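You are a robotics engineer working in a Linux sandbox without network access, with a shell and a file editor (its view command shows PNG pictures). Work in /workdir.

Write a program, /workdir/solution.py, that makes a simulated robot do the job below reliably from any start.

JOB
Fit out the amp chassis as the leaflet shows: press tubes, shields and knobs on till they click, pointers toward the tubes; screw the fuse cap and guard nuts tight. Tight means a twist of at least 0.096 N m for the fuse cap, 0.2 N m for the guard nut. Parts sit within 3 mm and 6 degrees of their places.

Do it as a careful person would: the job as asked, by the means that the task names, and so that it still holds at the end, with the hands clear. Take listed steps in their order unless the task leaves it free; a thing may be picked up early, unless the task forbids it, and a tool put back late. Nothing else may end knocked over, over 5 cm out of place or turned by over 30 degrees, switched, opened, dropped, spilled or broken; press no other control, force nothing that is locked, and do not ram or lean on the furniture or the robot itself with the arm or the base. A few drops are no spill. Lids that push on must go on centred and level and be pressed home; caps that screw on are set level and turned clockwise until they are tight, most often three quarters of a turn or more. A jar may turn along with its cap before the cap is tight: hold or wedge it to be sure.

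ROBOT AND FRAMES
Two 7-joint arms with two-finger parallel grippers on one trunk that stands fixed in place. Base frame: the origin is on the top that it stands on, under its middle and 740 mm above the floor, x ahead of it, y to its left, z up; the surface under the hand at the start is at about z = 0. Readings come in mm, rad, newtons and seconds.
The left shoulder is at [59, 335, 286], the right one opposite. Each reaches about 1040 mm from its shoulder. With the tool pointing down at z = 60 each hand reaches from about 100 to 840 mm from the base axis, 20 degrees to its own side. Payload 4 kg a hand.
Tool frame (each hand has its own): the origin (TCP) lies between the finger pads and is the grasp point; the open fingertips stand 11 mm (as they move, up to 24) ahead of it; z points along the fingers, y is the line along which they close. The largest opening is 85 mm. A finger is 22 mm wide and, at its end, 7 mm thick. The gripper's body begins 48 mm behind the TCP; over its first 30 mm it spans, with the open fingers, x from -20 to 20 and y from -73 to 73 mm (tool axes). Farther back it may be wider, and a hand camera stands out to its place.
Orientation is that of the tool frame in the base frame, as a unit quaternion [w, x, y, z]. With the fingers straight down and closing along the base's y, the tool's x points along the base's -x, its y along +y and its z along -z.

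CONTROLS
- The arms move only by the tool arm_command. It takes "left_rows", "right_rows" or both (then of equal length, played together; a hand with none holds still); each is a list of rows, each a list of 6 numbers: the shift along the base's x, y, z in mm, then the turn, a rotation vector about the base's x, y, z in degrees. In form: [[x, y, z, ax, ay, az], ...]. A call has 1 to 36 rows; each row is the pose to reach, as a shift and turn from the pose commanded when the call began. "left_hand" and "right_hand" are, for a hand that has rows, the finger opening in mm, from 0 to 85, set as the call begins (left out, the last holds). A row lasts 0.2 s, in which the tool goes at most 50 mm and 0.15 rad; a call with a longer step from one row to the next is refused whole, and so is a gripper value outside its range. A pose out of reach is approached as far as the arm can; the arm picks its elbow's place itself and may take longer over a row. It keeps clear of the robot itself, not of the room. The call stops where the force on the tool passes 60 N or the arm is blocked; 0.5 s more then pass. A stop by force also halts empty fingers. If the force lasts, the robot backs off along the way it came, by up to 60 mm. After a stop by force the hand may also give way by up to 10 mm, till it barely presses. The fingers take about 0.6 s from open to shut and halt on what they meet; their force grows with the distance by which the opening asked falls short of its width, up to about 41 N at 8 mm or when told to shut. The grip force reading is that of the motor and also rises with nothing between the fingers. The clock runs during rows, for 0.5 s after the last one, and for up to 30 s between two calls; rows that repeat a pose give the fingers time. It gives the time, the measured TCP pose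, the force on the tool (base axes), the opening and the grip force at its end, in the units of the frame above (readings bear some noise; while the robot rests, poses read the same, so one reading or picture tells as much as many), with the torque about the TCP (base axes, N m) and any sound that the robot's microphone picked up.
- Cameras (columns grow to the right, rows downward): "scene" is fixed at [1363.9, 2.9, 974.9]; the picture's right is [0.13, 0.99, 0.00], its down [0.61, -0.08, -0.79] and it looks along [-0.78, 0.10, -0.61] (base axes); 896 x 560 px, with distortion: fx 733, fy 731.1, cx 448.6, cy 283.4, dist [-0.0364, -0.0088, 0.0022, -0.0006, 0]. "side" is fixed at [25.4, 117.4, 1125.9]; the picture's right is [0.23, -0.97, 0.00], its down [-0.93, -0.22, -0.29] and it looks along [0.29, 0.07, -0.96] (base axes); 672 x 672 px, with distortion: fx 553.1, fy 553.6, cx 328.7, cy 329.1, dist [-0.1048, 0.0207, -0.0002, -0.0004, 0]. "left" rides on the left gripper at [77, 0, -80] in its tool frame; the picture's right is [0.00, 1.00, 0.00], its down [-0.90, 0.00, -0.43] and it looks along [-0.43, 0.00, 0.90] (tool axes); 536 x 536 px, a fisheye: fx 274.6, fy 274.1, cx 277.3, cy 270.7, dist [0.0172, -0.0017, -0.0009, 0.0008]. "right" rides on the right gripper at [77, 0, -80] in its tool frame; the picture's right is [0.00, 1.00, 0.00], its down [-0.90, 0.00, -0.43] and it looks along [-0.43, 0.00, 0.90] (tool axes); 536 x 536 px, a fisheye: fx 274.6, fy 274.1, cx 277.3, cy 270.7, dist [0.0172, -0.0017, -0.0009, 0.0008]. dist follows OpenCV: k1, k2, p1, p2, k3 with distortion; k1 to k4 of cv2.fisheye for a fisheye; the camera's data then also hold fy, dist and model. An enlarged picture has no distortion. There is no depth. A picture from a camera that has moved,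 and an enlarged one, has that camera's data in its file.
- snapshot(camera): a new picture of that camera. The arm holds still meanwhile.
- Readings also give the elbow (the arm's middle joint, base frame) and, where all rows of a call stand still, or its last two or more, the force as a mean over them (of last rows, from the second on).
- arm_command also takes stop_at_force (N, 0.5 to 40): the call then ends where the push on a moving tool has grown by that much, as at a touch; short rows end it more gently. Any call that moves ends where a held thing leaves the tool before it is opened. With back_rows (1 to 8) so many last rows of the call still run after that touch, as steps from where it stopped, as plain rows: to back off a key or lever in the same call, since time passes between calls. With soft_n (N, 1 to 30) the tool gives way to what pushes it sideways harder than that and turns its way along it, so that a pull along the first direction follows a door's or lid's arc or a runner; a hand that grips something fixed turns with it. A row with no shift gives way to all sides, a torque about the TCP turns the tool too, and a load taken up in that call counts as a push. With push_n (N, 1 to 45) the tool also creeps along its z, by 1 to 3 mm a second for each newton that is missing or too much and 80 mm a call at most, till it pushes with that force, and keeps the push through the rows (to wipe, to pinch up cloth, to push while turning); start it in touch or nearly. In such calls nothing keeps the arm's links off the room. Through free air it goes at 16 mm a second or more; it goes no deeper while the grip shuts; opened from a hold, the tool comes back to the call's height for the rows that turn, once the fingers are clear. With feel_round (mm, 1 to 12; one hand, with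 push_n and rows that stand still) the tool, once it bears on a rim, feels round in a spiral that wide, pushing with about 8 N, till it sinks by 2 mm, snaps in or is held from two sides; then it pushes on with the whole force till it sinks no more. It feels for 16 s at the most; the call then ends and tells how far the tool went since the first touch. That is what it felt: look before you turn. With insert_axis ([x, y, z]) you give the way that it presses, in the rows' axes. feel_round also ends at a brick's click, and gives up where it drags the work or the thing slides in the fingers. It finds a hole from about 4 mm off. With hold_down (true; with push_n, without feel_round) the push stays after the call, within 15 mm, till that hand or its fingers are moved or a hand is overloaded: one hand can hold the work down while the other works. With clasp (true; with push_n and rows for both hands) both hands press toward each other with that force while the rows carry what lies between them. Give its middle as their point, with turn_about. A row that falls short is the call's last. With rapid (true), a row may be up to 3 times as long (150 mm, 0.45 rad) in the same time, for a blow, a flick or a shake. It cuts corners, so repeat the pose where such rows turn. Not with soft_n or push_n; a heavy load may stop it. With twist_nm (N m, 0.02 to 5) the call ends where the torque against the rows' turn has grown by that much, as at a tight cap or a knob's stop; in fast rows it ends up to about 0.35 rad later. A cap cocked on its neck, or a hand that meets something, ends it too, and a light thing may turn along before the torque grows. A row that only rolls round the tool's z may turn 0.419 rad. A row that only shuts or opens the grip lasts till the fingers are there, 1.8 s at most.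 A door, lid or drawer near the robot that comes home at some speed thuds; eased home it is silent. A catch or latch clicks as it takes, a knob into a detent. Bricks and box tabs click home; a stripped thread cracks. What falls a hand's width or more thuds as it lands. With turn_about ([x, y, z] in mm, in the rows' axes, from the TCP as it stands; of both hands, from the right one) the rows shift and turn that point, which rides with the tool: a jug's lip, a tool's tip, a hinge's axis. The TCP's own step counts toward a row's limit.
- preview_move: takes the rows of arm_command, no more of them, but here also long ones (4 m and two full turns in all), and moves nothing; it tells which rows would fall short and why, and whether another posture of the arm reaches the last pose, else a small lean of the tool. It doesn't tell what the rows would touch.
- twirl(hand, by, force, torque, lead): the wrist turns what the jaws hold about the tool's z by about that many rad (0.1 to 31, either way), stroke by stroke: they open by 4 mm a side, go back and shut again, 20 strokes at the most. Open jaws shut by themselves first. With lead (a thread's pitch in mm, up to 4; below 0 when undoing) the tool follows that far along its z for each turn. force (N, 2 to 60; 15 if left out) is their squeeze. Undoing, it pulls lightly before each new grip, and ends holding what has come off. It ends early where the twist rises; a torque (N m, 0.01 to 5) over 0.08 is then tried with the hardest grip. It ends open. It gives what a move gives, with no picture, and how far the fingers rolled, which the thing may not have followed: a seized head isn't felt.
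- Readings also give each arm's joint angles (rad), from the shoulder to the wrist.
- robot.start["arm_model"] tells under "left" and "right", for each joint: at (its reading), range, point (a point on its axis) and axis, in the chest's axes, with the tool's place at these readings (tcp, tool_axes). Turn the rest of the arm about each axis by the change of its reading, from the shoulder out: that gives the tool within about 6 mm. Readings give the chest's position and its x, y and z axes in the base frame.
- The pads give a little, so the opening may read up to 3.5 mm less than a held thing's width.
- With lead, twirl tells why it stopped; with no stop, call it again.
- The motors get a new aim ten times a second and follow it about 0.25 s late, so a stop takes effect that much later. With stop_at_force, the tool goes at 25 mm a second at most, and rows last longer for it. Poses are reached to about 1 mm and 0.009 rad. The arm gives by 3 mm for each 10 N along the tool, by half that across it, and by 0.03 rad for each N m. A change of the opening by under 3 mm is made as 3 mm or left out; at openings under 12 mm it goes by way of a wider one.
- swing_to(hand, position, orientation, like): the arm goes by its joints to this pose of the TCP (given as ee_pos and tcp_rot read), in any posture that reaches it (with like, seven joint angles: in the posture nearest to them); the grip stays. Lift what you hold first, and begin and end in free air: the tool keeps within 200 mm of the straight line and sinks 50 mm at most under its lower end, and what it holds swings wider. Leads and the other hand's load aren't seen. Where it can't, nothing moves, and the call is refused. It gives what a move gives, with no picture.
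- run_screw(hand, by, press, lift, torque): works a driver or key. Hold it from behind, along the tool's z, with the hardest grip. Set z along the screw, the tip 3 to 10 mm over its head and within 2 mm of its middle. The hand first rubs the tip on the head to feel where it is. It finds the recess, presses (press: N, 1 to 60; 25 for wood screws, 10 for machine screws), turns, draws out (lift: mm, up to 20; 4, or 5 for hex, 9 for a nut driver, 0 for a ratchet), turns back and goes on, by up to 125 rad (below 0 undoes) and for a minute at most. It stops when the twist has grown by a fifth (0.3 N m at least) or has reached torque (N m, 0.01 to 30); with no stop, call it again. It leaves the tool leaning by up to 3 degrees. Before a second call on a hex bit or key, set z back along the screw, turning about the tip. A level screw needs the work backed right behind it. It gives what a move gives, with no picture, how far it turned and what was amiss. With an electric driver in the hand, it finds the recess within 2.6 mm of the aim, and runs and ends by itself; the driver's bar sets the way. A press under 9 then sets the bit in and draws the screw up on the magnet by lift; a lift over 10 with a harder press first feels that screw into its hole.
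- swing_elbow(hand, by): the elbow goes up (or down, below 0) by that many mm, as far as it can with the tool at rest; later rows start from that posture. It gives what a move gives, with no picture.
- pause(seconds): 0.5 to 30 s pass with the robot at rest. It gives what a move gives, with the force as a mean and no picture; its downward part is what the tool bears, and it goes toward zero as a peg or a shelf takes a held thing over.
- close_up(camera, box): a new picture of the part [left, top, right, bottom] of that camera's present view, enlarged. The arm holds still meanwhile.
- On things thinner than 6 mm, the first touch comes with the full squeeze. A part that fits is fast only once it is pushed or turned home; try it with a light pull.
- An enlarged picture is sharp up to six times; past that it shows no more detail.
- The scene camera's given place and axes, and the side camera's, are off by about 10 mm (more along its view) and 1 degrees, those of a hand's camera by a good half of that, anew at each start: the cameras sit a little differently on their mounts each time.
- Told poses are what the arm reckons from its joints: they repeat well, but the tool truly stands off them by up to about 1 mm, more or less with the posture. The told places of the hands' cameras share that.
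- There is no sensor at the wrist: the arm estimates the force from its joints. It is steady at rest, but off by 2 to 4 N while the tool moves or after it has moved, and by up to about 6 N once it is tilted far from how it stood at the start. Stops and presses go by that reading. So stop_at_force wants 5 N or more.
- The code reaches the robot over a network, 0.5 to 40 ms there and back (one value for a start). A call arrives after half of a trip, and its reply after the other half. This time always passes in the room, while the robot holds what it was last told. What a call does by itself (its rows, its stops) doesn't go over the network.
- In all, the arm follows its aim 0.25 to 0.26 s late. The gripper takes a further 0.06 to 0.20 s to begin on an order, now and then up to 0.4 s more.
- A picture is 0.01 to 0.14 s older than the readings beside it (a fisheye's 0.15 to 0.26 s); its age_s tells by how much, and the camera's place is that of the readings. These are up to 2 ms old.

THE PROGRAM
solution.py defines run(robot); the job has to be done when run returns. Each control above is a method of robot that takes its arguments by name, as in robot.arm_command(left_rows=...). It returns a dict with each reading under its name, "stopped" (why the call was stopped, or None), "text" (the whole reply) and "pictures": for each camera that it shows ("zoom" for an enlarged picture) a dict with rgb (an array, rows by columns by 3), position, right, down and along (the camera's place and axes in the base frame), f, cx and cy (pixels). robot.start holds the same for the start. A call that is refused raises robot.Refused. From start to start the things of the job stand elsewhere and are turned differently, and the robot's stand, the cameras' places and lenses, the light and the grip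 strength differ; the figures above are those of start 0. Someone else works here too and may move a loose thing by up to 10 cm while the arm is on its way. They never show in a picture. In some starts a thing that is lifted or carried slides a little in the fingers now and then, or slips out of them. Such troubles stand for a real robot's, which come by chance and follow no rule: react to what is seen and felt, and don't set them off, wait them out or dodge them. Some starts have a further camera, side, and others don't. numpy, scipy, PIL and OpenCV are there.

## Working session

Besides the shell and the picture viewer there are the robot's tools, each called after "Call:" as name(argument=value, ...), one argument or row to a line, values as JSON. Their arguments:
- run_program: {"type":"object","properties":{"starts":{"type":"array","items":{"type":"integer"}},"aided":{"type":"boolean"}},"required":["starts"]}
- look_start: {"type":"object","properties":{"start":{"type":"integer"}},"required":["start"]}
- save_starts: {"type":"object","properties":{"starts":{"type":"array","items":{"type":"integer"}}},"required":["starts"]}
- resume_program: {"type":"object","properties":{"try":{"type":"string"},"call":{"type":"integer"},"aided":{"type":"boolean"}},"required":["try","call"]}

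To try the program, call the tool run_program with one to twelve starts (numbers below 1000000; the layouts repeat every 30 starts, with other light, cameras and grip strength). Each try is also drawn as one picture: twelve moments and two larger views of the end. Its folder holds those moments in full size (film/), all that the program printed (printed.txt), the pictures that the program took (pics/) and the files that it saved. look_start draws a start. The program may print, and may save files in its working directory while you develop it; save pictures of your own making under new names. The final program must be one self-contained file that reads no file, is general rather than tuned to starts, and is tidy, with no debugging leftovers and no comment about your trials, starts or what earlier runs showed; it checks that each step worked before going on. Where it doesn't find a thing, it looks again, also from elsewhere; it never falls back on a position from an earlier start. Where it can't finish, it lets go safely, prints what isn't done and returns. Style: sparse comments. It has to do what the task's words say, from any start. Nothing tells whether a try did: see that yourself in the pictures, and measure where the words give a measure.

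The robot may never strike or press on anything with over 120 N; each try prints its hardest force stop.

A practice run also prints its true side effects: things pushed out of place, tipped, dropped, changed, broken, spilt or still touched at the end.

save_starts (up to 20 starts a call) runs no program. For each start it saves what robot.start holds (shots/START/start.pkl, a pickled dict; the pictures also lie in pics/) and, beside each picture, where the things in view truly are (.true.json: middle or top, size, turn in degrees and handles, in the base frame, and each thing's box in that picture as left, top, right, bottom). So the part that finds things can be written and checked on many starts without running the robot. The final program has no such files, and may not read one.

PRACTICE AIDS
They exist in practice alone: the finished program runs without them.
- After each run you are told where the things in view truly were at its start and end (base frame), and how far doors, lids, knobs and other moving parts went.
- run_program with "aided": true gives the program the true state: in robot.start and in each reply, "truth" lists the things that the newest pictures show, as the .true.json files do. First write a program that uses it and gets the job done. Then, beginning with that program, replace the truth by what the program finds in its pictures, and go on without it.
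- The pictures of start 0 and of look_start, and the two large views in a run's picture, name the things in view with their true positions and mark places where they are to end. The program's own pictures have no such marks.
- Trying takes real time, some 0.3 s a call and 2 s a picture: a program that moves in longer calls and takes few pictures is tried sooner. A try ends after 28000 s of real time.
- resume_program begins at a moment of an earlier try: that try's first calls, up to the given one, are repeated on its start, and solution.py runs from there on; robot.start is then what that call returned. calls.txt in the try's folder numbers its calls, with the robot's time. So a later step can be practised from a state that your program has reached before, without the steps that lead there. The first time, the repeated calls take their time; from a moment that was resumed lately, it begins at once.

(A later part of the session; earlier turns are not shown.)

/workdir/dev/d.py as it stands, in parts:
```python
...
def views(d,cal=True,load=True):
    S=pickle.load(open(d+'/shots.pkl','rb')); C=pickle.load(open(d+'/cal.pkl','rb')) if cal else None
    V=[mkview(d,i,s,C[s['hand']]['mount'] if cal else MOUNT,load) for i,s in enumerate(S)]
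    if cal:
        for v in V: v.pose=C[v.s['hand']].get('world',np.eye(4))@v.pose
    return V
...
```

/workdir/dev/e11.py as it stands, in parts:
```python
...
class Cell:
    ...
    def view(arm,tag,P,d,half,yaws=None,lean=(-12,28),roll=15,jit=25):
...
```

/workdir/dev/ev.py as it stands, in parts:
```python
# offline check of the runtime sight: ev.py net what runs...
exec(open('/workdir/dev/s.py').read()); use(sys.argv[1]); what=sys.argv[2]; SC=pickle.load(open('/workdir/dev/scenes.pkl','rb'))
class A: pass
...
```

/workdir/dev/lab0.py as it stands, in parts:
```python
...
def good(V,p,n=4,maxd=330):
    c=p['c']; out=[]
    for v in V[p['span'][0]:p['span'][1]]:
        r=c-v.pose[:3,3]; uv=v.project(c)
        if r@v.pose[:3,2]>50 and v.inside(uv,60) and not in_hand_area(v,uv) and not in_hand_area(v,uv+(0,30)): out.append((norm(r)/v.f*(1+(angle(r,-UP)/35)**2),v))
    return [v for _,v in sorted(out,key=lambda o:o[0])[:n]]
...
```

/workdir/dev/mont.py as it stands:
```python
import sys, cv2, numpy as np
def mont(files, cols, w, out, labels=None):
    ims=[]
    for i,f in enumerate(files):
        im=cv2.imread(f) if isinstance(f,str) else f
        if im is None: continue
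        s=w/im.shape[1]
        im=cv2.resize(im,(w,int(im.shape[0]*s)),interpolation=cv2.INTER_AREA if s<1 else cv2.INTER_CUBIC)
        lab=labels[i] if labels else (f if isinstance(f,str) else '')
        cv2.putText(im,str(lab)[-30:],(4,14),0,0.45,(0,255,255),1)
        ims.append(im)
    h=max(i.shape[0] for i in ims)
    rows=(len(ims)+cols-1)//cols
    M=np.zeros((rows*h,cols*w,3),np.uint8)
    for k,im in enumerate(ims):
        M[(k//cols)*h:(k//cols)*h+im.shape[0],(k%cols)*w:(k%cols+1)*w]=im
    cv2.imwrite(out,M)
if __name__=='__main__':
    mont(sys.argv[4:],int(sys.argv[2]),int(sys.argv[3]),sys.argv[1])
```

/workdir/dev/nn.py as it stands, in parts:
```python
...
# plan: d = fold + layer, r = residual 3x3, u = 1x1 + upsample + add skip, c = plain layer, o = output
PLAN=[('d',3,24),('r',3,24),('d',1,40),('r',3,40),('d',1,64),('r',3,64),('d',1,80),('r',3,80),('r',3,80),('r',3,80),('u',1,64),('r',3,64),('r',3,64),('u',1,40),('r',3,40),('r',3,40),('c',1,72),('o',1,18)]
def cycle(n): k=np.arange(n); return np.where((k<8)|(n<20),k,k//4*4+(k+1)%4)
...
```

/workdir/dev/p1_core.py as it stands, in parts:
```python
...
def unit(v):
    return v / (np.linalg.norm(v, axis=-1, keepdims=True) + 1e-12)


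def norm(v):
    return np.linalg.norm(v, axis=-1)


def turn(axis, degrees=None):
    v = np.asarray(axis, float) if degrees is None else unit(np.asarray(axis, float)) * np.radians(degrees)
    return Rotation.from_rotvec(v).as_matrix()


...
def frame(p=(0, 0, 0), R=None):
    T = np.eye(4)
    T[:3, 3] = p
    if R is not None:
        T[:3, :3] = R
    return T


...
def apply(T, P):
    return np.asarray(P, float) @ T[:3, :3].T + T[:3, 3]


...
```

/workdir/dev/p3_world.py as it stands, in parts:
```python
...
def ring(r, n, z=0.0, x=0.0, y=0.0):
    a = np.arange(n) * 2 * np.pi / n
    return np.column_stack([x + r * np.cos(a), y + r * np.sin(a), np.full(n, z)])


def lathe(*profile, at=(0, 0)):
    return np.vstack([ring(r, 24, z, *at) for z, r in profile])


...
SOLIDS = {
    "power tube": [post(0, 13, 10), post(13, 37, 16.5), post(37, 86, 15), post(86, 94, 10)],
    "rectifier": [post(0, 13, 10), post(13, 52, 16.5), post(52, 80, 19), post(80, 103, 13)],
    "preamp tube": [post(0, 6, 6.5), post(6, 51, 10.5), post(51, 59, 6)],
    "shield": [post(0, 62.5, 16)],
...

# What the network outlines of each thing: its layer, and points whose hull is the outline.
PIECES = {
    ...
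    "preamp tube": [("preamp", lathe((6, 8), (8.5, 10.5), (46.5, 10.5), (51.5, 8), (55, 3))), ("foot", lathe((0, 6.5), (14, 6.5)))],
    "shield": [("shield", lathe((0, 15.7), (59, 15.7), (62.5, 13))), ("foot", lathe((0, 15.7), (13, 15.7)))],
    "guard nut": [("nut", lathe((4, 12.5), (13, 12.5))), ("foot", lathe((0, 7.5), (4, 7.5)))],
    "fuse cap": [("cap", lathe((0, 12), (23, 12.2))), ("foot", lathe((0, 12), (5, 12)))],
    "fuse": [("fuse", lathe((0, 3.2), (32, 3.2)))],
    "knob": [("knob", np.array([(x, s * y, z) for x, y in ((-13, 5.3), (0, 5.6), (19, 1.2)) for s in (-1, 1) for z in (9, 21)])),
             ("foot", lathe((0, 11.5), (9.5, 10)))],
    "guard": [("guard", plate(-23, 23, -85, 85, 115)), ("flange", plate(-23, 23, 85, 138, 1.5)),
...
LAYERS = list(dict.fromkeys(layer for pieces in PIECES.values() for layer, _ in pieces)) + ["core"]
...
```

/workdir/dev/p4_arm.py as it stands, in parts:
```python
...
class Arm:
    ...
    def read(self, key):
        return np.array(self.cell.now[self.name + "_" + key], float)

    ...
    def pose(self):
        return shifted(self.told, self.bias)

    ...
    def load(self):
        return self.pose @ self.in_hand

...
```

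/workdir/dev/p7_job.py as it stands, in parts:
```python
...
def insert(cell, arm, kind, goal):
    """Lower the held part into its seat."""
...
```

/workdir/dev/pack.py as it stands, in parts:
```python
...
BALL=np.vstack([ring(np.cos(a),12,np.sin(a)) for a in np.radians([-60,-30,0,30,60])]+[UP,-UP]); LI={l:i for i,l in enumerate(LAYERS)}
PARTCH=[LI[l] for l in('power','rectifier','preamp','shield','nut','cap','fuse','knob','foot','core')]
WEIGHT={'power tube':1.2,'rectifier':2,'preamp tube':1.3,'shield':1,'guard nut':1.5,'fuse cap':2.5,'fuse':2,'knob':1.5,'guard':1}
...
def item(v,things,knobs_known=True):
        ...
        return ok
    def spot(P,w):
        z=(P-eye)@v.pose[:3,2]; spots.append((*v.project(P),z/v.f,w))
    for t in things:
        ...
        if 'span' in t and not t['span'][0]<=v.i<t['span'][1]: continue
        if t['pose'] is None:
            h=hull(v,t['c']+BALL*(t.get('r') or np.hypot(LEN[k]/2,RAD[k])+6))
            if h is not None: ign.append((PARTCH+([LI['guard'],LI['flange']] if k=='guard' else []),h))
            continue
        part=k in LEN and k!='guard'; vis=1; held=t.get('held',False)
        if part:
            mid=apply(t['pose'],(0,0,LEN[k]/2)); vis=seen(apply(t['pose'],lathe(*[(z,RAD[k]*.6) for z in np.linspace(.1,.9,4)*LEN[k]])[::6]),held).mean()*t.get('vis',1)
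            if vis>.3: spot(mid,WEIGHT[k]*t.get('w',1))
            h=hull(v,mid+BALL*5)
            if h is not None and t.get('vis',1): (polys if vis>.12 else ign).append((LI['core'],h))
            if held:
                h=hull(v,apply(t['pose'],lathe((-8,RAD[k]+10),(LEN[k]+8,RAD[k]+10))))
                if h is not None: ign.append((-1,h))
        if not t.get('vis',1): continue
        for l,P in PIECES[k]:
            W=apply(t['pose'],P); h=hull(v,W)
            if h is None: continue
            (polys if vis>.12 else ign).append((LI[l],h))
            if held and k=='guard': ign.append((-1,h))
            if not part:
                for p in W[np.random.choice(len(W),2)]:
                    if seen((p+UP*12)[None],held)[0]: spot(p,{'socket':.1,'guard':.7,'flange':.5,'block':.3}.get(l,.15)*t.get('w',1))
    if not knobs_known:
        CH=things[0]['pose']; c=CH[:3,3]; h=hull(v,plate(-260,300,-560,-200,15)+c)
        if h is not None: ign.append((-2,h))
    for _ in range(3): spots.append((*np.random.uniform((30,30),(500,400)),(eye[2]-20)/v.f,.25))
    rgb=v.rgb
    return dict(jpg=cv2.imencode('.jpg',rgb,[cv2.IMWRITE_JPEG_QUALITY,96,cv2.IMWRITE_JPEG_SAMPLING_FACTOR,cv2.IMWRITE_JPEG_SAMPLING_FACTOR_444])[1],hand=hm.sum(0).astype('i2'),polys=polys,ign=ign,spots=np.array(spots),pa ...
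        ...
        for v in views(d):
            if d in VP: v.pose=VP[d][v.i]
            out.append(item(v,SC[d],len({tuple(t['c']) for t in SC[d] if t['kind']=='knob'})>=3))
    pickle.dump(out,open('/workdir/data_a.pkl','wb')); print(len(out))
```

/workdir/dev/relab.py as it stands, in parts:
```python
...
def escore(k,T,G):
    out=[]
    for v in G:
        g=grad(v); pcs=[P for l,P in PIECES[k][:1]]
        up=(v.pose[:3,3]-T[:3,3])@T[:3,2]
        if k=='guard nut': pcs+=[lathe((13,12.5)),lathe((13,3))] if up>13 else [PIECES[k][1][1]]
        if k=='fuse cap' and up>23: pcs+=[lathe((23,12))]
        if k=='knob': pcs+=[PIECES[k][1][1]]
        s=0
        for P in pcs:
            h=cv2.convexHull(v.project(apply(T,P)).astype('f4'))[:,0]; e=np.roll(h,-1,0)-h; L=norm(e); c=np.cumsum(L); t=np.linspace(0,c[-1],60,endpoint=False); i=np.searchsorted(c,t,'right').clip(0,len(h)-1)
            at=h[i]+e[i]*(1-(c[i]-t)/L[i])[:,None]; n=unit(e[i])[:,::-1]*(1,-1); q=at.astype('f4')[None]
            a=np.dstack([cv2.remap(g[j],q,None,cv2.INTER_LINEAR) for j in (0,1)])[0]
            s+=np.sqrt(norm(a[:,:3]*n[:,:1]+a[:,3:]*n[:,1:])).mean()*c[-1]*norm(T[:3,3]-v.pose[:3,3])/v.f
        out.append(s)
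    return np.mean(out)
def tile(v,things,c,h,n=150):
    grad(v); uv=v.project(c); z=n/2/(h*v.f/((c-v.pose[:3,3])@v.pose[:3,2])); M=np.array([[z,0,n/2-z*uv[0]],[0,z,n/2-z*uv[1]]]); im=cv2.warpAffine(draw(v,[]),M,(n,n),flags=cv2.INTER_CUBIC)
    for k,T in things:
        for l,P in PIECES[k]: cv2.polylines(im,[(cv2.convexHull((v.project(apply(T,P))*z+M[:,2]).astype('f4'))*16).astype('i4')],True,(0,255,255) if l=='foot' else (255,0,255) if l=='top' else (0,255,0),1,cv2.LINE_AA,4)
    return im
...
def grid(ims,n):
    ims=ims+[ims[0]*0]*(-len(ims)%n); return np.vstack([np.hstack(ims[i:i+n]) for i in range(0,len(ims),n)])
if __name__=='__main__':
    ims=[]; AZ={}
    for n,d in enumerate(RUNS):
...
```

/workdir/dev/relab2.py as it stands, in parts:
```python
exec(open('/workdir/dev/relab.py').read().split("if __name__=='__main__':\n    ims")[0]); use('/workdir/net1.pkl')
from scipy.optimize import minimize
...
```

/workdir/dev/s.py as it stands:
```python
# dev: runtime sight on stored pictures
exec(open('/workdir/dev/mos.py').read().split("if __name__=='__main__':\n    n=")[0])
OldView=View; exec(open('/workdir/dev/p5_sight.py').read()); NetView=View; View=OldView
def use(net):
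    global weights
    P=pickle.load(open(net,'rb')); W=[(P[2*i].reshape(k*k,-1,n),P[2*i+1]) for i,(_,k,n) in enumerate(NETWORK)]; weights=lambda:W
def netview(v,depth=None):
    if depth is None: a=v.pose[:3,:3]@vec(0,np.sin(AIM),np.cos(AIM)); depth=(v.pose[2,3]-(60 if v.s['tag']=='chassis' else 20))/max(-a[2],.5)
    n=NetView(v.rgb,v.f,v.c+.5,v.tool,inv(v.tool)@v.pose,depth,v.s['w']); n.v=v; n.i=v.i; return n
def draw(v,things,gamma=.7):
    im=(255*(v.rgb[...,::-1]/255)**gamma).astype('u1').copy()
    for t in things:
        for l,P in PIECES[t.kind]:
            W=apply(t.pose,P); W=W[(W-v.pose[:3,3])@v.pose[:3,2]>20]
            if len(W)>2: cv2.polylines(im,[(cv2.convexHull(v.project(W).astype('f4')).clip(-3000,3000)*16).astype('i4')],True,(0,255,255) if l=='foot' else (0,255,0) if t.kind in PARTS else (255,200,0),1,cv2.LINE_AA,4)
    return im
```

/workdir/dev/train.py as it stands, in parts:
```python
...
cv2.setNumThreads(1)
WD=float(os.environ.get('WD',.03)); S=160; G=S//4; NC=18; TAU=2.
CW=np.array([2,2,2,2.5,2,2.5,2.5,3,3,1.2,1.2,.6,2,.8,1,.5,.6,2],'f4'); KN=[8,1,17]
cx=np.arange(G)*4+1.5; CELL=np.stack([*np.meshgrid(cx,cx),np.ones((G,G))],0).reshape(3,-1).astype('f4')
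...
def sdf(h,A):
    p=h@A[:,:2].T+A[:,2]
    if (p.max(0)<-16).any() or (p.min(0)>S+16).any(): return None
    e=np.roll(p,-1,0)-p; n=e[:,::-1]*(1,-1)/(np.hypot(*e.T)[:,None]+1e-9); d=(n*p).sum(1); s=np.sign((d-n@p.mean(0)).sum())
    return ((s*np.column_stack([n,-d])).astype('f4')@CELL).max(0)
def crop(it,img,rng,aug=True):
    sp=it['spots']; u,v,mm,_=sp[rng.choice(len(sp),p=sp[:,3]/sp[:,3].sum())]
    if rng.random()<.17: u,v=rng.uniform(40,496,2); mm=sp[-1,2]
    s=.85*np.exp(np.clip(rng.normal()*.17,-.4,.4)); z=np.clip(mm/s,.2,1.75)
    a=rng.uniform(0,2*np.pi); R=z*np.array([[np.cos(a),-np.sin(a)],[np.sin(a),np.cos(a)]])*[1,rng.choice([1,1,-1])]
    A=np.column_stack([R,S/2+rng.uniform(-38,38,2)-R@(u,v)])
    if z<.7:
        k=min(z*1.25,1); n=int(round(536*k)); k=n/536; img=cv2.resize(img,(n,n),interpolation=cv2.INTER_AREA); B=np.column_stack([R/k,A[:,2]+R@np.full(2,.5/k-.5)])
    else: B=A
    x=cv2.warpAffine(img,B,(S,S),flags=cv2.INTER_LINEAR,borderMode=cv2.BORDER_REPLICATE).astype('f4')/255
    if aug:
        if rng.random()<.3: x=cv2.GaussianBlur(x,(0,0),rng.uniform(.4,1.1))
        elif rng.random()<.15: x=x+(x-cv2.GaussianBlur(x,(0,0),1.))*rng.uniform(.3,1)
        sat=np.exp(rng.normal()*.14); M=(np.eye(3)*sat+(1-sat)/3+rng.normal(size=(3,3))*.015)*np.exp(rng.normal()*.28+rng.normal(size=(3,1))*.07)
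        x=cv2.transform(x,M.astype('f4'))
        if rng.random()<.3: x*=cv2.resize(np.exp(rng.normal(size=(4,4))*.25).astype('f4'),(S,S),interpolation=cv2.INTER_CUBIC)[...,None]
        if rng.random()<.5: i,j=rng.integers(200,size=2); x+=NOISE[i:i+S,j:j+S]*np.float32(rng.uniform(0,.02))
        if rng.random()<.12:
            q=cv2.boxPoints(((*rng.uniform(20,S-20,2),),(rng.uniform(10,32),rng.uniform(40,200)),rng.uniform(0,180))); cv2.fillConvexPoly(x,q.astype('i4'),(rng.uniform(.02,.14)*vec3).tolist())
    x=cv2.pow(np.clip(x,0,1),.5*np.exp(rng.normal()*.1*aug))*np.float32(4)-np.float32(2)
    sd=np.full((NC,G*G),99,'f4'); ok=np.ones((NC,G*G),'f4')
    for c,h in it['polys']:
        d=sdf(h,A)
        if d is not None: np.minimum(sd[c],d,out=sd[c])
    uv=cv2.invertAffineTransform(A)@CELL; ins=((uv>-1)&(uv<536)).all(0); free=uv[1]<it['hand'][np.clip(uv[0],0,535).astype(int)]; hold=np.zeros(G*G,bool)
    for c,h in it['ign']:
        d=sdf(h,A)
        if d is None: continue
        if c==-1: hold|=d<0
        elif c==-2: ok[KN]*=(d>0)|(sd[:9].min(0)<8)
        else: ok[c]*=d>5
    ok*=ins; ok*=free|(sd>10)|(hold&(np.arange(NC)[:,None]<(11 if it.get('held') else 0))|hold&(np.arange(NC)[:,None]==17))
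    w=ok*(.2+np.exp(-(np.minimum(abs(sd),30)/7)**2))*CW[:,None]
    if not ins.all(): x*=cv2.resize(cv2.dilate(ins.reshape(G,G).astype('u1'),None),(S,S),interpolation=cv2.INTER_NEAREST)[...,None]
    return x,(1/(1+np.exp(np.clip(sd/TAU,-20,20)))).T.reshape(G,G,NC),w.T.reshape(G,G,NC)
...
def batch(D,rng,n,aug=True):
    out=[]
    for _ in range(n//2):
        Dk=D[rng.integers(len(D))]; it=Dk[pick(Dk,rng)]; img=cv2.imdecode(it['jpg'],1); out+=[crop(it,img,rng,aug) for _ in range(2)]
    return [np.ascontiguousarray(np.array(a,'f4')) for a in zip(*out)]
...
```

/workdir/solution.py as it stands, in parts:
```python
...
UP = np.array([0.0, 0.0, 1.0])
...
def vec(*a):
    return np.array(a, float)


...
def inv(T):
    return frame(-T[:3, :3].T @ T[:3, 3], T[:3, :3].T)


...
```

View /workdir/view/a.png

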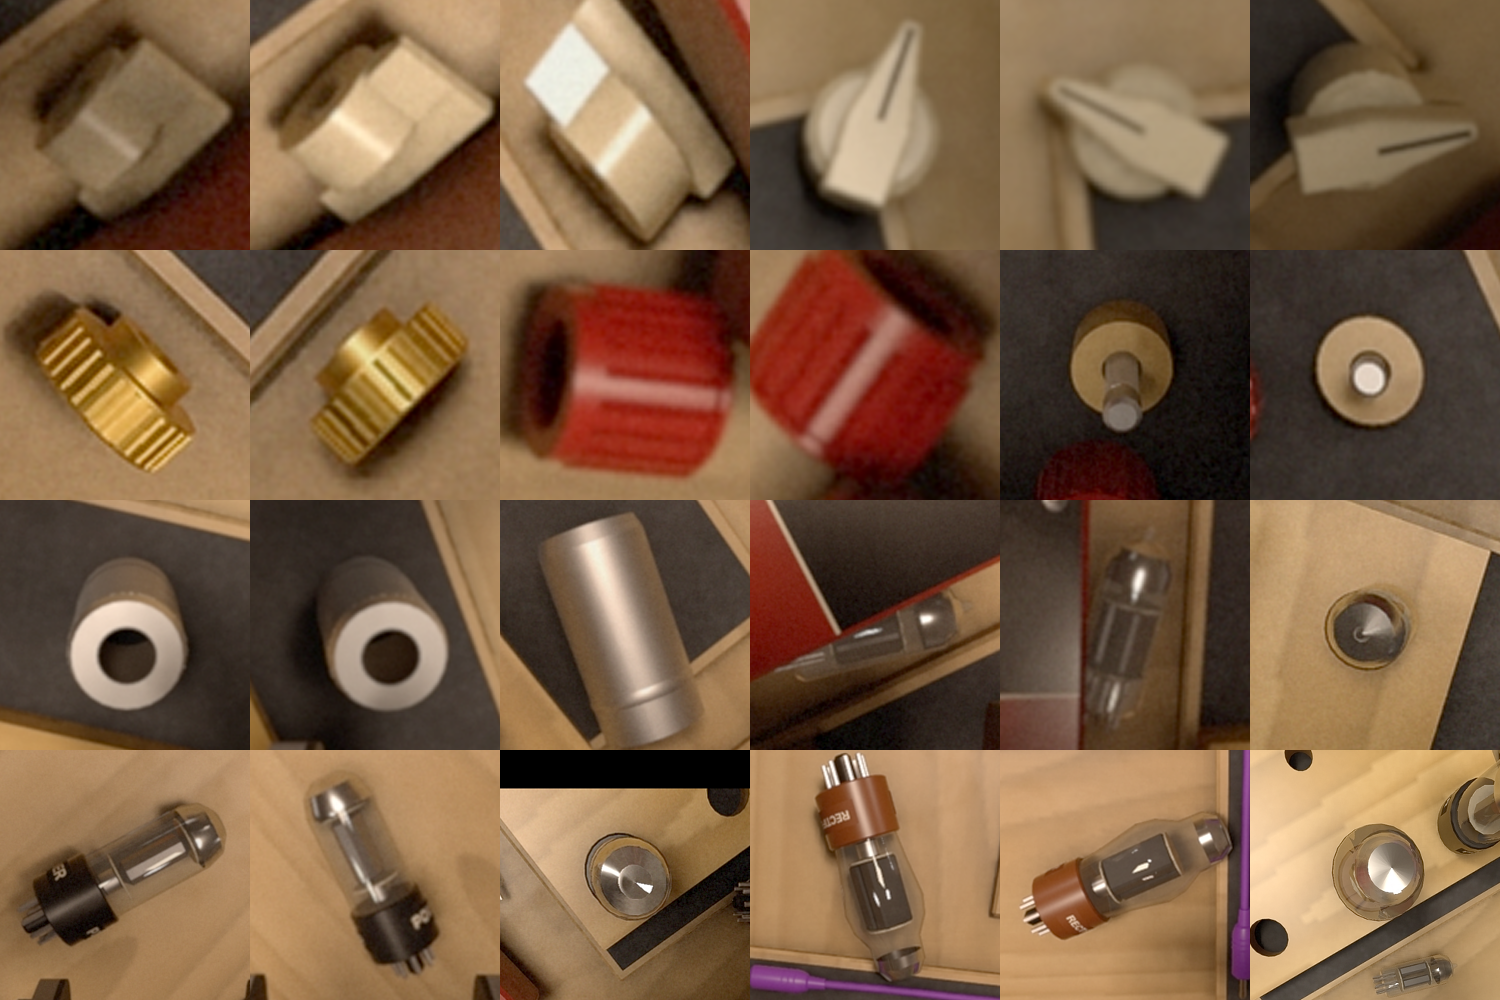

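```bash
cd /workdir && cat > dev/syn.py <<'E'
# point-splat renderer for the parts
exec(open('/workdir/dev/relab.py').read().split("if __name__=='__main__':\n    ims")[0])
MAT=dict(cream=(.72,.66,.5,0,60),ink=(.03,.025,.02,0,20),brass=(.85,.55,.13,.85,25),red=(.5,.03,.018,0,70),alu=(.7,.68,.66,.85,14),steel=(.62,.6,.58,.95,70),plate=(.2,.19,.18,.7,120),
  black=(.025,.022,.02,0,50),brown=(.33,.085,.025,0,50),white=(.85,.85,.8,0,10),mica=(.75,.68,.55,0,20),glass=(.6,.6,.6,0,150),dark=(.07,.065,.06,.5,10),key=(.12,.11,.1,.8,60),getter=(.42,.41,.41,.95,50))
MI={k:i for i,k in enumerate(MAT)}; MT=np.array(list(MAT.values()),'f4')
def model(kind,h):
    out=[]
    def add(P,N,m,ao=1): out.append(np.column_stack([P,np.broadcast_to(N,P.shape),np.broadcast_to(MI[m],len(P)),np.broadcast_to(ao,len(P))]).astype('f4'))
    def lat(prof,m,at=(0,0),ao=1,rib=None,smooth=False):
        prof=np.array(prof,float); ns=unit(np.diff(prof,axis=0))[:,::-1]*(-1,1)
        for i,(a,b) in enumerate(zip(prof,prof[1:])):
            for s in np.linspace(0,1,int(norm(b-a)/h)+2):
                z,r=a+s*(b-a); n=ns[i]
                if smooth: n=unit(n+(1-s)*ns[max(i-1,0)]+s*ns[min(i+1,len(ns)-1)])
                t=np.linspace(0,2*np.pi,int(2*np.pi*r/h*(1.5 if rib else 1))+3)+np.random.rand(); rr=r+0*t; tn=t
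                if rib and r>rib[2]: u=np.cos(rib[0]*t); rr=r+rib[1]*(np.clip(u*1.5,-1,1)-1)/2; tn=t+np.sin(rib[0]*t)*.8*(abs(u)<.8)
                add(np.column_stack([at[0]+rr*np.cos(t),at[1]+rr*np.sin(t),z+0*t]),np.column_stack([n[1]*np.cos(tn),n[1]*np.sin(tn),n[0]+0*t]),m,ao*(1 if not rib or r<=rib[2] else .85+.15*np.cos(rib[0]*t)))
    def cyl(z0,z1,r,m,at=(0,0)): lat([(z0,0),(z0,r),(z1,r),(z1,0)],m,at)
    def prism(poly,z0,z1,m):
        poly=np.array(poly,float); g=np.stack(np.meshgrid(*[np.arange(a,b+h,h) for a,b in zip(poly.min(0),poly.max(0))]),-1).reshape(-1,2)
        for a,b in zip(poly,np.roll(poly,-1,0)):
            n=unit(b-a)[::-1]*(1,-1); g=g[(g-a)@n<=0]; e=np.linspace(a,b,int(norm(b-a)/h)+2); zs=np.linspace(z0,z1,int((z1-z0)/h)+2)
            add(np.column_stack([np.repeat(e,len(zs),0),np.tile(zs,len(e))]),(*n,0),m)
        for z,s in((z0,-1),(z1,1)): add(np.column_stack([g,np.full(len(g),z)]),(0,0,s),m)
    rect=lambda a,b:[(-a,-b),(a,-b),(a,b),(-a,b)]
    def octal(m,text):
        cyl(0,13,3.9,'key'); [cyl(2,13,1.2,'steel',p[:2]) for p in ring(8.74,8)]; lat([(13,0),(13,15.5),(14,16.3),(37,16.3),(37,0)],m)
        im=np.zeros((40,520),'u1'); cv2.putText(im,text,(5,34),0,1.25,255,5); v,u=np.nonzero(im); t=u*.19/16.4; add(np.column_stack([16.6*np.cos(t),16.6*np.sin(t),28.5-v*.17]),np.column_stack([np.cos(t),np.sin(t),0*t]),'white')
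    if kind=='knob':
        lat([(0,3.2),(0,11.5),(3,11.4),(9.5,10),(9.5,0)],'cream'); lat([(9,0),(9,3.2),(0,3.2)],'cream',ao=.3)
        prism([(-13,-5.3),(0,-5.6),(19,-1.2),(19,1.2),(0,5.6),(-13,5.3)],9,21,'cream'); prism(np.array(rect(7.5,.6))+(10.5,0),21,21.3,'ink')
    if kind=='guard nut':
        lat([(0,3),(0,7.5),(4,7.5)],'brass'); lat([(4,7.5),(4,12.5),(13,12.5),(13,3)],'brass',rib=(24,.6,12)); lat([(13,3),(0,3)],'brass',ao=.4)
    if kind=='fuse cap':
        lat([(0,7),(0,11.6),(5,11.6)],'red'); lat([(5,11.6),(5,12.3),(22,12.3),(22,11.6)],'red',rib=(22,.7,11.7)); lat([(22,11.6),(23,11),(23,0)],'red'); lat([(18,0),(18,7),(0,7)],'red',ao=.2)
    if kind=='fuse': cyl(0,6,3.2,'steel'); cyl(26,32,3.2,'steel'); cyl(6,26,.35,'steel'); lat([(6,2.9),(26,2.9)],'glass')
    if kind=='shield':
        lat([(0,14.3),(0,15.3),(11,15.3),(12.5,16),(13.5,16),(15,15.3),(58.5,15.3),(62.5,13.3),(62.5,6.5),(61.5,6.5)],'alu'); lat([(61.5,6.5),(61.5,13),(58,14.3),(0,14.3)],'alu',ao=.15)
    if kind=='power tube':
        octal('black','POWER'); lat([(37,14.7),(80,14.7),(86,13),(91,8.5),(94,0)],'glass',smooth=True); lat([(77,0),(77,13.5),(86,11),(91,0)],'getter')
        cyl(45,45.7,13,'mica'); cyl(75,75.7,13.3,'mica'); prism(rect(8,4.5),47,74,'plate'); cyl(37,45,2.5,'steel'); [cyl(37,77,.5,'steel',(x,0)) for x in(-9.5,9.5)]
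    if kind=='rectifier':
        octal('brown','RECTIFIER'); lat([(37,14.5),(45,15),(58,18),(66.5,18.8),(76.5,17),(84.5,12.3),(93.5,12),(99.5,8),(103,0)],'glass',smooth=True); lat([(89,0),(89,11.2),(97,9),(101,0)],'getter')
        cyl(46,46.7,13,'mica'); cyl(76,76.7,13,'mica'); prism(rect(10,5.5),47.5,75,'plate'); cyl(37,46,2.5,'steel'); [cyl(37,78,.5,'steel',(x,0)) for x in(-11,11)]
    if kind=='preamp tube':
        [cyl(0,16,.55,'steel',p[:2]) for p in ring(5.95,10)[:9]]; lat([(6.5,0),(6.5,8),(8.5,10.5),(46.5,10.5),(51.5,8),(55,1.6),(58,1.2),(59,0)],'glass',smooth=True); lat([(42,0),(42,9.7),(47,9.4),(51,7),(53.5,0)],'getter')
        cyl(16,16.6,9.3,'mica'); cyl(39,39.6,9.3,'mica'); prism(rect(6.5,3.6),17.5,38,'plate'); [cyl(8,42,.4,'steel',(x,0)) for x in(-7.5,7.5)]
    A=np.vstack(out); return A[A[:,6]!=MI['glass']],A[A[:,6]==MI['glass']]
def light(rng,up):
    n=rng.integers(1,4); L=unit(up*rng.uniform(.5,2.2,(n,1))+rng.normal(size=(n,3))*.7)
    return dict(L=L,I=rng.uniform(.1,1,n)*rng.choice([.25,.7,1.1])/n**.7,amb=rng.uniform(.12,.4),up=up,warm=vec(1,.86,.68)**rng.uniform(.3,1.5),ground=vec(.5,.33,.17)*rng.uniform(.3,1.3),env=rng.normal(size=(4,3))*1.5,ph=rng.uniform(0,6,4),glass=rng.uniform(.08,.22),jit=np.exp(rng.normal(size=(len(MT),5))*(.06,.07,.1,.0,.3)+rng.normal(size=(len(MT),1))*.13*vec(1,1,1,0,0)))
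def shade(A,N,Vd,E):
    M=(MT*E['jit'])[A[:,6].astype(int)]; alb,met,sh=M[:,:3],M[:,3:4],M[:,4]; nv=(N*Vd).sum(1,keepdims=True); R=2*nv*N-Vd
    env=lambda D,k:(lambda s:(s+(1-s)*E['ground'])*E['amb'])(expit(k*(D@E['up']))[:,None])
    dif=env(N,2.5); spec=env(R,5)*np.exp(.25*np.sin(R@E['env'].T+E['ph']).sum(1))[:,None]
    for l,i in zip(E['L'],E['I']):
        nl=np.maximum(N@l,0); dif=dif+(i*nl)[:,None]; spec=spec+(i*nl*np.maximum((N*unit(Vd+l)).sum(1),0)**(2*sh)*(sh+4)/9)[:,None]
    return (alb*(1-met)*dif+(alb*met+(1-met)*(.04+.3*(1-np.clip(nv,0,1))**5))*spec)*A[:,7:8]*E['warm']
def render(mod,T,f,c,size,E):
    """T: part in the camera frame; linear premultiplied colour and alpha"""
    H,W=size; col=np.zeros((H*W,3),'f4'); al=np.zeros(H*W,'f4'); zb=np.full(H*W,1e9,'f4'); R=T[:3,:3].astype('f4'); eye=(-T[:3,3]@T[:3,:3]).astype('f4')
    for glass,A in enumerate(mod):
        if not len(A): continue
        A=A[np.einsum('ij,ij->i',A[:,3:6],eye-A[:,:3])>-.15*T[2,3]]; X=A[:,:3]@R.T+T[:3,3].astype('f4'); uv=np.round(X[:,:2]/X[:,2:]*f+c).astype(int); k=uv[:,1].clip(0,H-1)*W+uv[:,0].clip(0,W-1)
        o=np.argsort(-X[:,2]); idx=np.full(H*W,-1); idx[k[o]]=o; px=np.nonzero(idx>=0)[0]; i=idx[px]; keep=X[i,2]<zb[px]; px,i=px[keep],i[keep]; N=A[i,3:6]@R.T; Vd=-unit(X[i]); s=shade(A[i],N,Vd,E)
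        if glass: a=E['glass']*(1+1.2*(1-abs((N*Vd).sum(1)))**2); col[px]=col[px]*(1-a[:,None])+s*a[:,None]; al[px]+=a*(1-al[px])
        else: col[px]=s; al[px]=1; zb[px]=X[i,2]
    col=col.reshape(H,W,3); al=al.reshape(H,W); z=np.where(zb<1e8,zb,T[2,3]+12).reshape(H,W).astype('f4')
    col*=np.exp(-np.clip(z-cv2.GaussianBlur(z,(0,0),2.5*f/T[2,3]),0,4)*.13)[...,None]
    return np.dstack([col,al])
PX={k:.2 if LEN[k]<40 else .4 for k in LEN if k!='guard'}
@functools.cache
def mod(k): return model(k,PX[k]*.58)
def sprite(k,rng):
    u=rng.random(); tl=0 if u<.3 else rng.uniform(0,65) if u<.55 else rng.normal(90,8) if u<.85 else rng.uniform(65,180)
    if LEN[k]>40 and u<.3: tl=rng.uniform(0,95)
    d=rng.uniform(110,400); off=turn(np.r_[rng.normal(size=2)*.22,0]); view=turn(np.r_[rng.normal(size=2)*.33,0]); up=view@vec(0,0,-1)
    R=off@view@np.diag([1.,-1,-1])@turn(UP,rng.uniform(0,360))@turn((0,1,0),tl)@turn(UP,rng.uniform(0,360)); mid=vec(0,0,LEN[k]/2); T=frame(off@vec(0,0,d)-R@mid,R); f=T[2,3]*0+apply(T,mid)[2]/PX[k]
    f*=1-.35*LEN[k]/d; pr=lambda P:(lambda X:X[:,:2]/X[:,2:]*f)(apply(T,P)); b=pr(np.vstack([P for _,P in PIECES[k]]+[UP*LEN[k]])); c=8-b.min(0); W,H=(np.ptp(b,axis=0)/2).astype(int)*2+18
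    im=cv2.resize(render(mod(k),T,f,c,(H,W),light(rng,off@up)),(W//2,H//2),interpolation=cv2.INTER_AREA); im[...,3]**=1.15
    polys=[(l,cv2.approxPolyDP(cv2.convexHull(((pr(P)+c+.5)/2-.5).astype('f4')),.06,True)[:,0]) for l,P in PIECES[k]+[('core',mid+BALL*5)]]
    enc=np.dstack([np.sqrt(np.clip(im[...,:3]/2,0,1)),im[...,3]])
    return dict(kind=k,png=cv2.imencode('.png',np.round(enc*255).astype('u1'))[1],polys=[p for p in polys if len(p[1])>2],mm=2*apply(T,mid)[2]/f,mid=(pr(mid[None])[0]+c)/2)
BALL=np.vstack([ring(np.cos(a),12,np.sin(a)) for a in np.radians([-60,-30,0,30,60])]+[UP,-UP])
if __name__=='__main__':
  if sys.argv[1]=='cmp':
    SC=pickle.load(open('/workdir/dev/scenes.pkl','rb')); rng=np.random.default_rng(1); ims=[]
    first=lambda kind,lo,hi,k=0:[(n,j) for n,d in enumerate(RUNS) for j,t in enumerate(SC[d]) if t['kind']==kind and lo<=t['tilt']<=hi and not t.get('est')][k]
    for n,j,i in [(4,20,0),(4,20,2),(17,12,1),(21,19,0),(2,19,0),(*first('fuse',0,5,3),0),(*first('shield',0,5),0),(*first('shield',88,92,2),0),(*first('preamp tube',88,92,8),0),(*first('preamp tube',88,92,12),0),(*first('power tube',88,95,2),0),(*first('rectifier',85,95,2),0)]:
        t=SC[RUNS[n]][j]; k=t['kind']; v=good(views(RUNS[n],load=False),t,6)[i]; h=LEN[k]/2+(12 if k in('knob','guard nut') else 6); real=tile(v,[],t['c'],h,240)
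        T=inv(v.pose)@t['pose']; X=apply(inv(v.pose),t['c']); m=int(2*h/PX[k]); f=m/2/h*X[2]; im=cv2.resize(render(mod(k),T,f,m/2-X[:2]/X[2]*f,(m,m),light(rng,UP@v.pose[:3,:3])),(240,240),interpolation=cv2.INTER_AREA)
        syn=(255*np.clip(im[...,:3]+(1-im[...,3:])*(.25,.14,.06),0,1)**(.7/2.2)).astype('u1')[...,::-1]
        cv2.drawContours(real,cv2.findContours((im[...,3]>.06).astype('u1'),cv2.RETR_LIST,cv2.CHAIN_APPROX_NONE)[0],-1,(0,255,0),1); ims+=[real,syn]
    cv2.imwrite('/workdir/view/a.png',grid(ims,6))
  else:
    rng=np.random.default_rng(int(sys.argv[1])); N={'knob':2200,'guard nut':900,'fuse cap':700,'fuse':400,'shield':500,'preamp tube':600,'power tube':450,'rectifier':400}
    pickle.dump([sprite(k,rng) for k,n in N.items() for _ in range(n)],open(f'/workdir/sprites{sys.argv[1]}.pkl','wb'))
E
time python3 dev/syn.py cmp
```

```text
real	0m2.108s
user	0m1.903s
sys	0m0.161s
```

View /workdir/view/a.png

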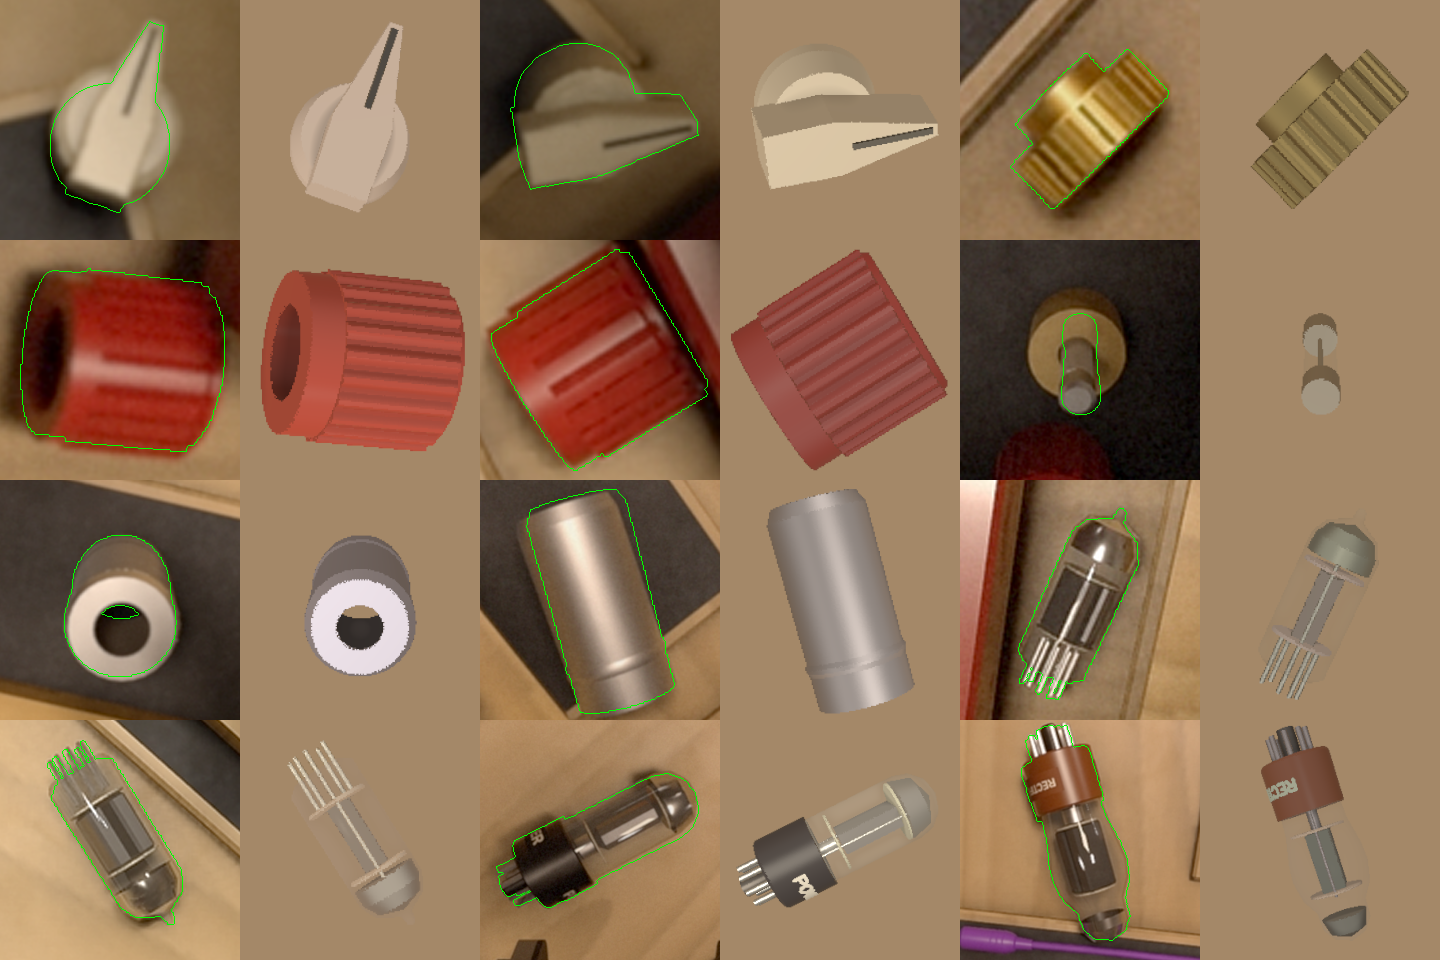

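```bash
cd /workdir && python3 - <<'E'
p='dev/syn.py'; s=open(p).read()
s=s.replace("plate=(.2,.19,.18,.7,120)","plate=(.13,.125,.12,.7,50)").replace("getter=(.42,.41,.41,.95,50)","getter=(.33,.32,.32,.95,40)").replace("glass=(.6,.6,.6,0,150)","glass=(.35,.35,.35,0,120)").replace("brass=(.85,.55,.13,.85,25)","brass=(.9,.52,.1,.85,18)").replace("red=(.5,.03,.018,0,70)","red=(.48,.02,.012,0,50)")
s=s.replace("(62.5,13.3),(62.5,6.5),(61.5,6.5)],'alu'); lat([(61.5,6.5),","(62.5,13.8),(62.5,7.4),(61.5,7.4)],'alu'); lat([(61.5,7.4),")
s=s.replace("    def octal(","    oct8=lambda a,b:[(-a+2,-b),(a-2,-b),(a,-b+2),(a,b-2),(a-2,b),(-a+2,b),(-a,b-2),(-a,-b+2)]\n    def octal(")
s=s.replace("prism(rect(8,4.5),47","prism(oct8(8.5,6),47").replace("prism(rect(10,5.5),47.5","prism(oct8(11,8),47.5").replace("prism(rect(6.5,3.6),17.5","prism(oct8(7,5.2),17.5").replace("rib=(24,.6,12)","rib=(28,.5,12)").replace("rib=(22,.7,11.7)","rib=(18,.55,11.7)").replace("(5,12.3),(22,12.3)","(5,12.2),(22,12.2)")
s=s.replace("glass=rng.uniform(.08,.22)","glass=rng.uniform(.1,.3)").replace("(sh+4)/9)","(sh+4)/6)")
open(p,'w').write(s)
p='dev/p3_world.py'; s=open(p).read()
s=s.replace('''("foot", lathe((0, 15.7), (13, 15.7)))],''','''("foot", lathe((0, 15.7), (13, 15.7))),
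               ("top", lathe((62.5, 14)))],''').replace("(62.5, 13))), (\"foot\"","(62.5, 14))), (\"foot\"")
s=s.replace('''("foot", lathe((0, 7.5), (4, 7.5)))],''','''("foot", lathe((0, 7.5), (4, 7.5))), ("top", lathe((13, 12.5)))],''')
s=s.replace('''("foot", lathe((0, 12), (5, 12)))],''','''("foot", lathe((0, 12), (5, 12))), ("top", lathe((23, 11.5)))],''')
s=s.replace('''"fuse": [("fuse", lathe((0, 3.2), (32, 3.2)))],''','''"fuse": [("fuse", lathe((0, 3.2), (32, 3.2)))],''')
s=s.replace('''    "knob": [("knob", np.array([(x, s * y, z) for x, y in ((-13, 5.3), (0, 5.6), (19, 1.2)) for s in (-1, 1) for z in (9, 21)])),
             ("foot", lathe((0, 11.5), (9.5, 10)))],''','''    "knob": [("knob", np.vstack([POINTER, POINTER - 12 * UP])), ("foot", lathe((0, 11.5), (9.5, 10))), ("top", POINTER)],''')
s=s.replace("# What the network outlines","POINTER = np.array([(x, s * y, 21) for x, y in ((-13, 5.3), (0, 5.6), (19, 1.2)) for s in (-1, 1)])\n\n# What the network outlines")
open(p,'w').write(s)
p='dev/nn.py'; s=open(p).read(); s=s.replace("('o',1,18)","('o',1,19)"); open(p,'w').write(s)
p='dev/pack.py'; s=open(p).read()
s=s.replace("'knob','foot','core')]","'knob','foot','top','core')]").replace("def spot(P,w):","def spot(P,w,small=0):").replace("z/v.f,w))","z/v.f,w,small))").replace("spot(mid,WEIGHT[k]*t.get('w',1))","spot(mid,WEIGHT[k]*t.get('w',1),LEN[k]<40)")
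s=s.replace(".get(l,.15)*t.get('w',1))",".get(l,.15)*t.get('w',1),l=='socket')").replace("(eye[2]-20)/v.f,.25))","(eye[2]-20)/v.f,.25,1))")
s=s.replace("            if d in VP: v.pose=VP[d][v.i]\n","            if d in VP: v.pose=VP[d][v.i]\n            for t in SC[d]:\n                if t.get('est'): t['pose']=None; t['r']=27\n")
open(p,'w').write(s)
p='dev/train.py'; s=open(p).read()
s=s.replace("NC=18; TAU=2.","NC=19; TAU=2.\nLAYERS='power foot rectifier preamp shield top nut cap fuse knob guard flange deck socket felt block bin leaflet core'.split(); LI={l:i for i,l in enumerate(LAYERS)}")
s=s.replace("CW=np.array([2,2,2,2.5,2,2.5,2.5,3,3,1.2,1.2,.6,2,.8,1,.5,.6,2],'f4'); KN=[8,1,17]","CW=np.array([2,2,2,2.5,2,2,2.5,2.5,3,2.5,1.4,1.4,.5,2,.6,.8,.4,.5,2],'f4'); KN=[9,1,5,18]; FINE=np.array([l in 'foot top nut cap fuse knob socket core'.split() for l in LAYERS])*.8+.2\nSPR=[s for f in sorted(glob.glob('/workdir/sprites*.pkl')) for s in pickle.load(open(f,'rb'))]; SMALL=[s for s in SPR if s['kind'] in('knob','guard nut','fuse cap','fuse')]; LARGE=[s for s in SPR if s['kind'] not in('knob','guard nut','fuse cap','fuse')]; PS=float(os.environ.get('PS',.65))")
s=s.replace("u,v,mm,_=sp[","u,v,mm,_,small=sp[").replace("mm=sp[-1,2]\n","mm=sp[-1,2]; small=1\n")
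s=s.replace("s=.85*np.exp(np.clip(rng.normal()*.17,-.4,.4)); z=np.clip(mm/s,.2,1.75)","fine=small and mm<.8 and rng.random()<.55; s=(.47 if fine else .85)*np.exp(np.clip(rng.normal()*.16,-.4,.4)); z=np.clip(mm/s,.2,1.75); s=mm/z")
old=s[s.index("    sd=np.full((NC"):s.index("    for c,h in it['ign']")]
s=s.replace(old,"")
s=s.replace("    if aug:\n        if rng.random()<.3: x=cv2.Gauss",old+'''    for _ in range(rng.integers(1,4) if aug and rng.random()<PS else 0):
        pool=SMALL if fine or rng.random()<.45 else LARGE; o=pool[rng.integers(len(pool))]; k=o['mm']/s*np.exp(rng.normal()*.05); a=rng.uniform(0,2*np.pi); Q=k*np.array([[np.cos(a),-np.sin(a)],[np.sin(a),np.cos(a)]])*[1,rng.choice([1,1,-1])]
        near=np.minimum(sd[:10].min(0),sd[10]+10); room=rng.uniform(.5,1.1)*(15 if pool is SMALL else 30)/s
        cells=np.nonzero((near>room)&free&ins&(abs(CELL[:2]-S/2).max(0)<S/2-12))[0]
        if not len(cells): continue
        Q=np.column_stack([Q,CELL[:2,rng.choice(cells)]+rng.uniform(-2,2,2)-Q@o['mid']]); im=cv2.imdecode(o['png'],-1).astype('f4')/255; im[...,:3]*=2*im[...,:3]
        im=cv2.warpAffine(cv2.GaussianBlur(im,(0,0),rng.uniform(.3,.75)/k),Q,(S,S)); g=np.float32(rng.uniform(1.45,2.2)); al=im[...,3]
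        sh=cv2.GaussianBlur(cv2.warpAffine(al,np.float32([[1,0,rng.normal()*2.5/s],[0,1,rng.normal()*2.5/s]]),(S,S)),(0,0),rng.uniform(1.2,3.5)/s)*np.float32(rng.uniform(0,.85))
        if rng.random()<.3: sh=np.maximum(sh,cv2.GaussianBlur(cv2.warpAffine(al,np.float32([[1,0,rng.normal()*10/s],[0,1,rng.normal()*10/s]]),(S,S)),(0,0),1)*np.float32(rng.uniform(.1,.5)))
        x=cv2.pow(cv2.pow(x,float(g))*((1-al)*(1-sh))[...,None]+im[...,:3]*np.float32(np.exp(rng.normal()*.3-.05)),float(1/g))
        for l,h in o['polys']:
            d=sdf(h,Q)
            if d is not None: np.minimum(sd[LI[l]],d,out=sd[LI[l]])
'''+"    if aug:\n        if rng.random()<.3: x=cv2.Gauss")
s=s.replace("sd[:9].min(0)<8","sd[:10].min(0)<8").replace("<(11 if it.get('held')","<(12 if it.get('held')").replace("[:,None]==17))","[:,None]==18))").replace("*CW[:,None]\n","*(CW*FINE if fine else CW).astype('f4')[:,None]\n")
open(p,'w').write(s)
import pickle,numpy as np
P=pickle.load(open('net1.pkl','rb')); order=[0,1,2,3,4,1]+list(range(5,18)); P[-2]=np.ascontiguousarray(P[-2][:,order]); P[-1]=P[-1][order]; pickle.dump(P,open('net1b.pkl','wb'))
E
python3 -c "
exec(open('dev/d.py').read()); print(LAYERS)"; time (python3 dev/syn.py 1 & (python3 dev/pack.py; python3 dev/syn.py 2); wait); ls -la *.pkl
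cat > /tmp/c.py <<'E'
import sys; sys.path.insert(0,'/workdir/dev')
from train import *
D=[pickle.load(open(sys.argv[1],'rb'))]; rng=np.random.default_rng(3); t0=time.time(); x,t,w=batch(D,rng,54); print(time.time()-t0); ims=[]
for a,b,c in zip(x,t,w):
    im=np.ascontiguousarray((255*((a+2)/4)**1.4).astype('u1')[...,::-1])
    if len(ims)%3==0:
      for l,col in [(j,(0,255,0)) for j in(0,2,3,4,6,7,8,9,10,11)]+[(1,(0,255,255)),(5,(255,0,255)),(13,(255,255,0))]: cv2.drawContours(im,cv2.findContours((cv2.resize(b[...,l],(S,S))>.5).astype('u1'),cv2.RETR_LIST,cv2.CHAIN_APPROX_NONE)[0],-1,col,1)
    ims.append(im)
cv2.imwrite('/workdir/view/a.png',np.vstack([np.hstack(ims[i:i+9]) for i in range(0,54,9)]))
E
python3 /tmp/c.py data_a.pkl
```

```text
['power', 'foot', 'rectifier', 'preamp', 'shield', 'top', 'nut', 'cap', 'fuse', 'knob', 'guard', 'flange', 'deck', 'socket', 'felt', 'block', 'bin', 'leaflet', 'core']
2299
-rw-r--r-- 1 agent agent 275747258 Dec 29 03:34 data_a.pkl
-rw-r--r-- 1 agent agent   1528470 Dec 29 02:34 net0.pkl
-rw-r--r-- 1 agent agent   1528470 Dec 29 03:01 net1.pkl
-rw-r--r-- 1 agent agent   1528762 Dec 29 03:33 net1b.pkl
-rw-r--r-- 1 agent agent  34550618 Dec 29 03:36 sprites1.pkl
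-rw-r--r-- 1 agent agent  34906581 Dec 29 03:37 sprites2.pkl
0.45630812644958496
real	3m51.965s
user	6m25.212s
sys	0m3.638s
```

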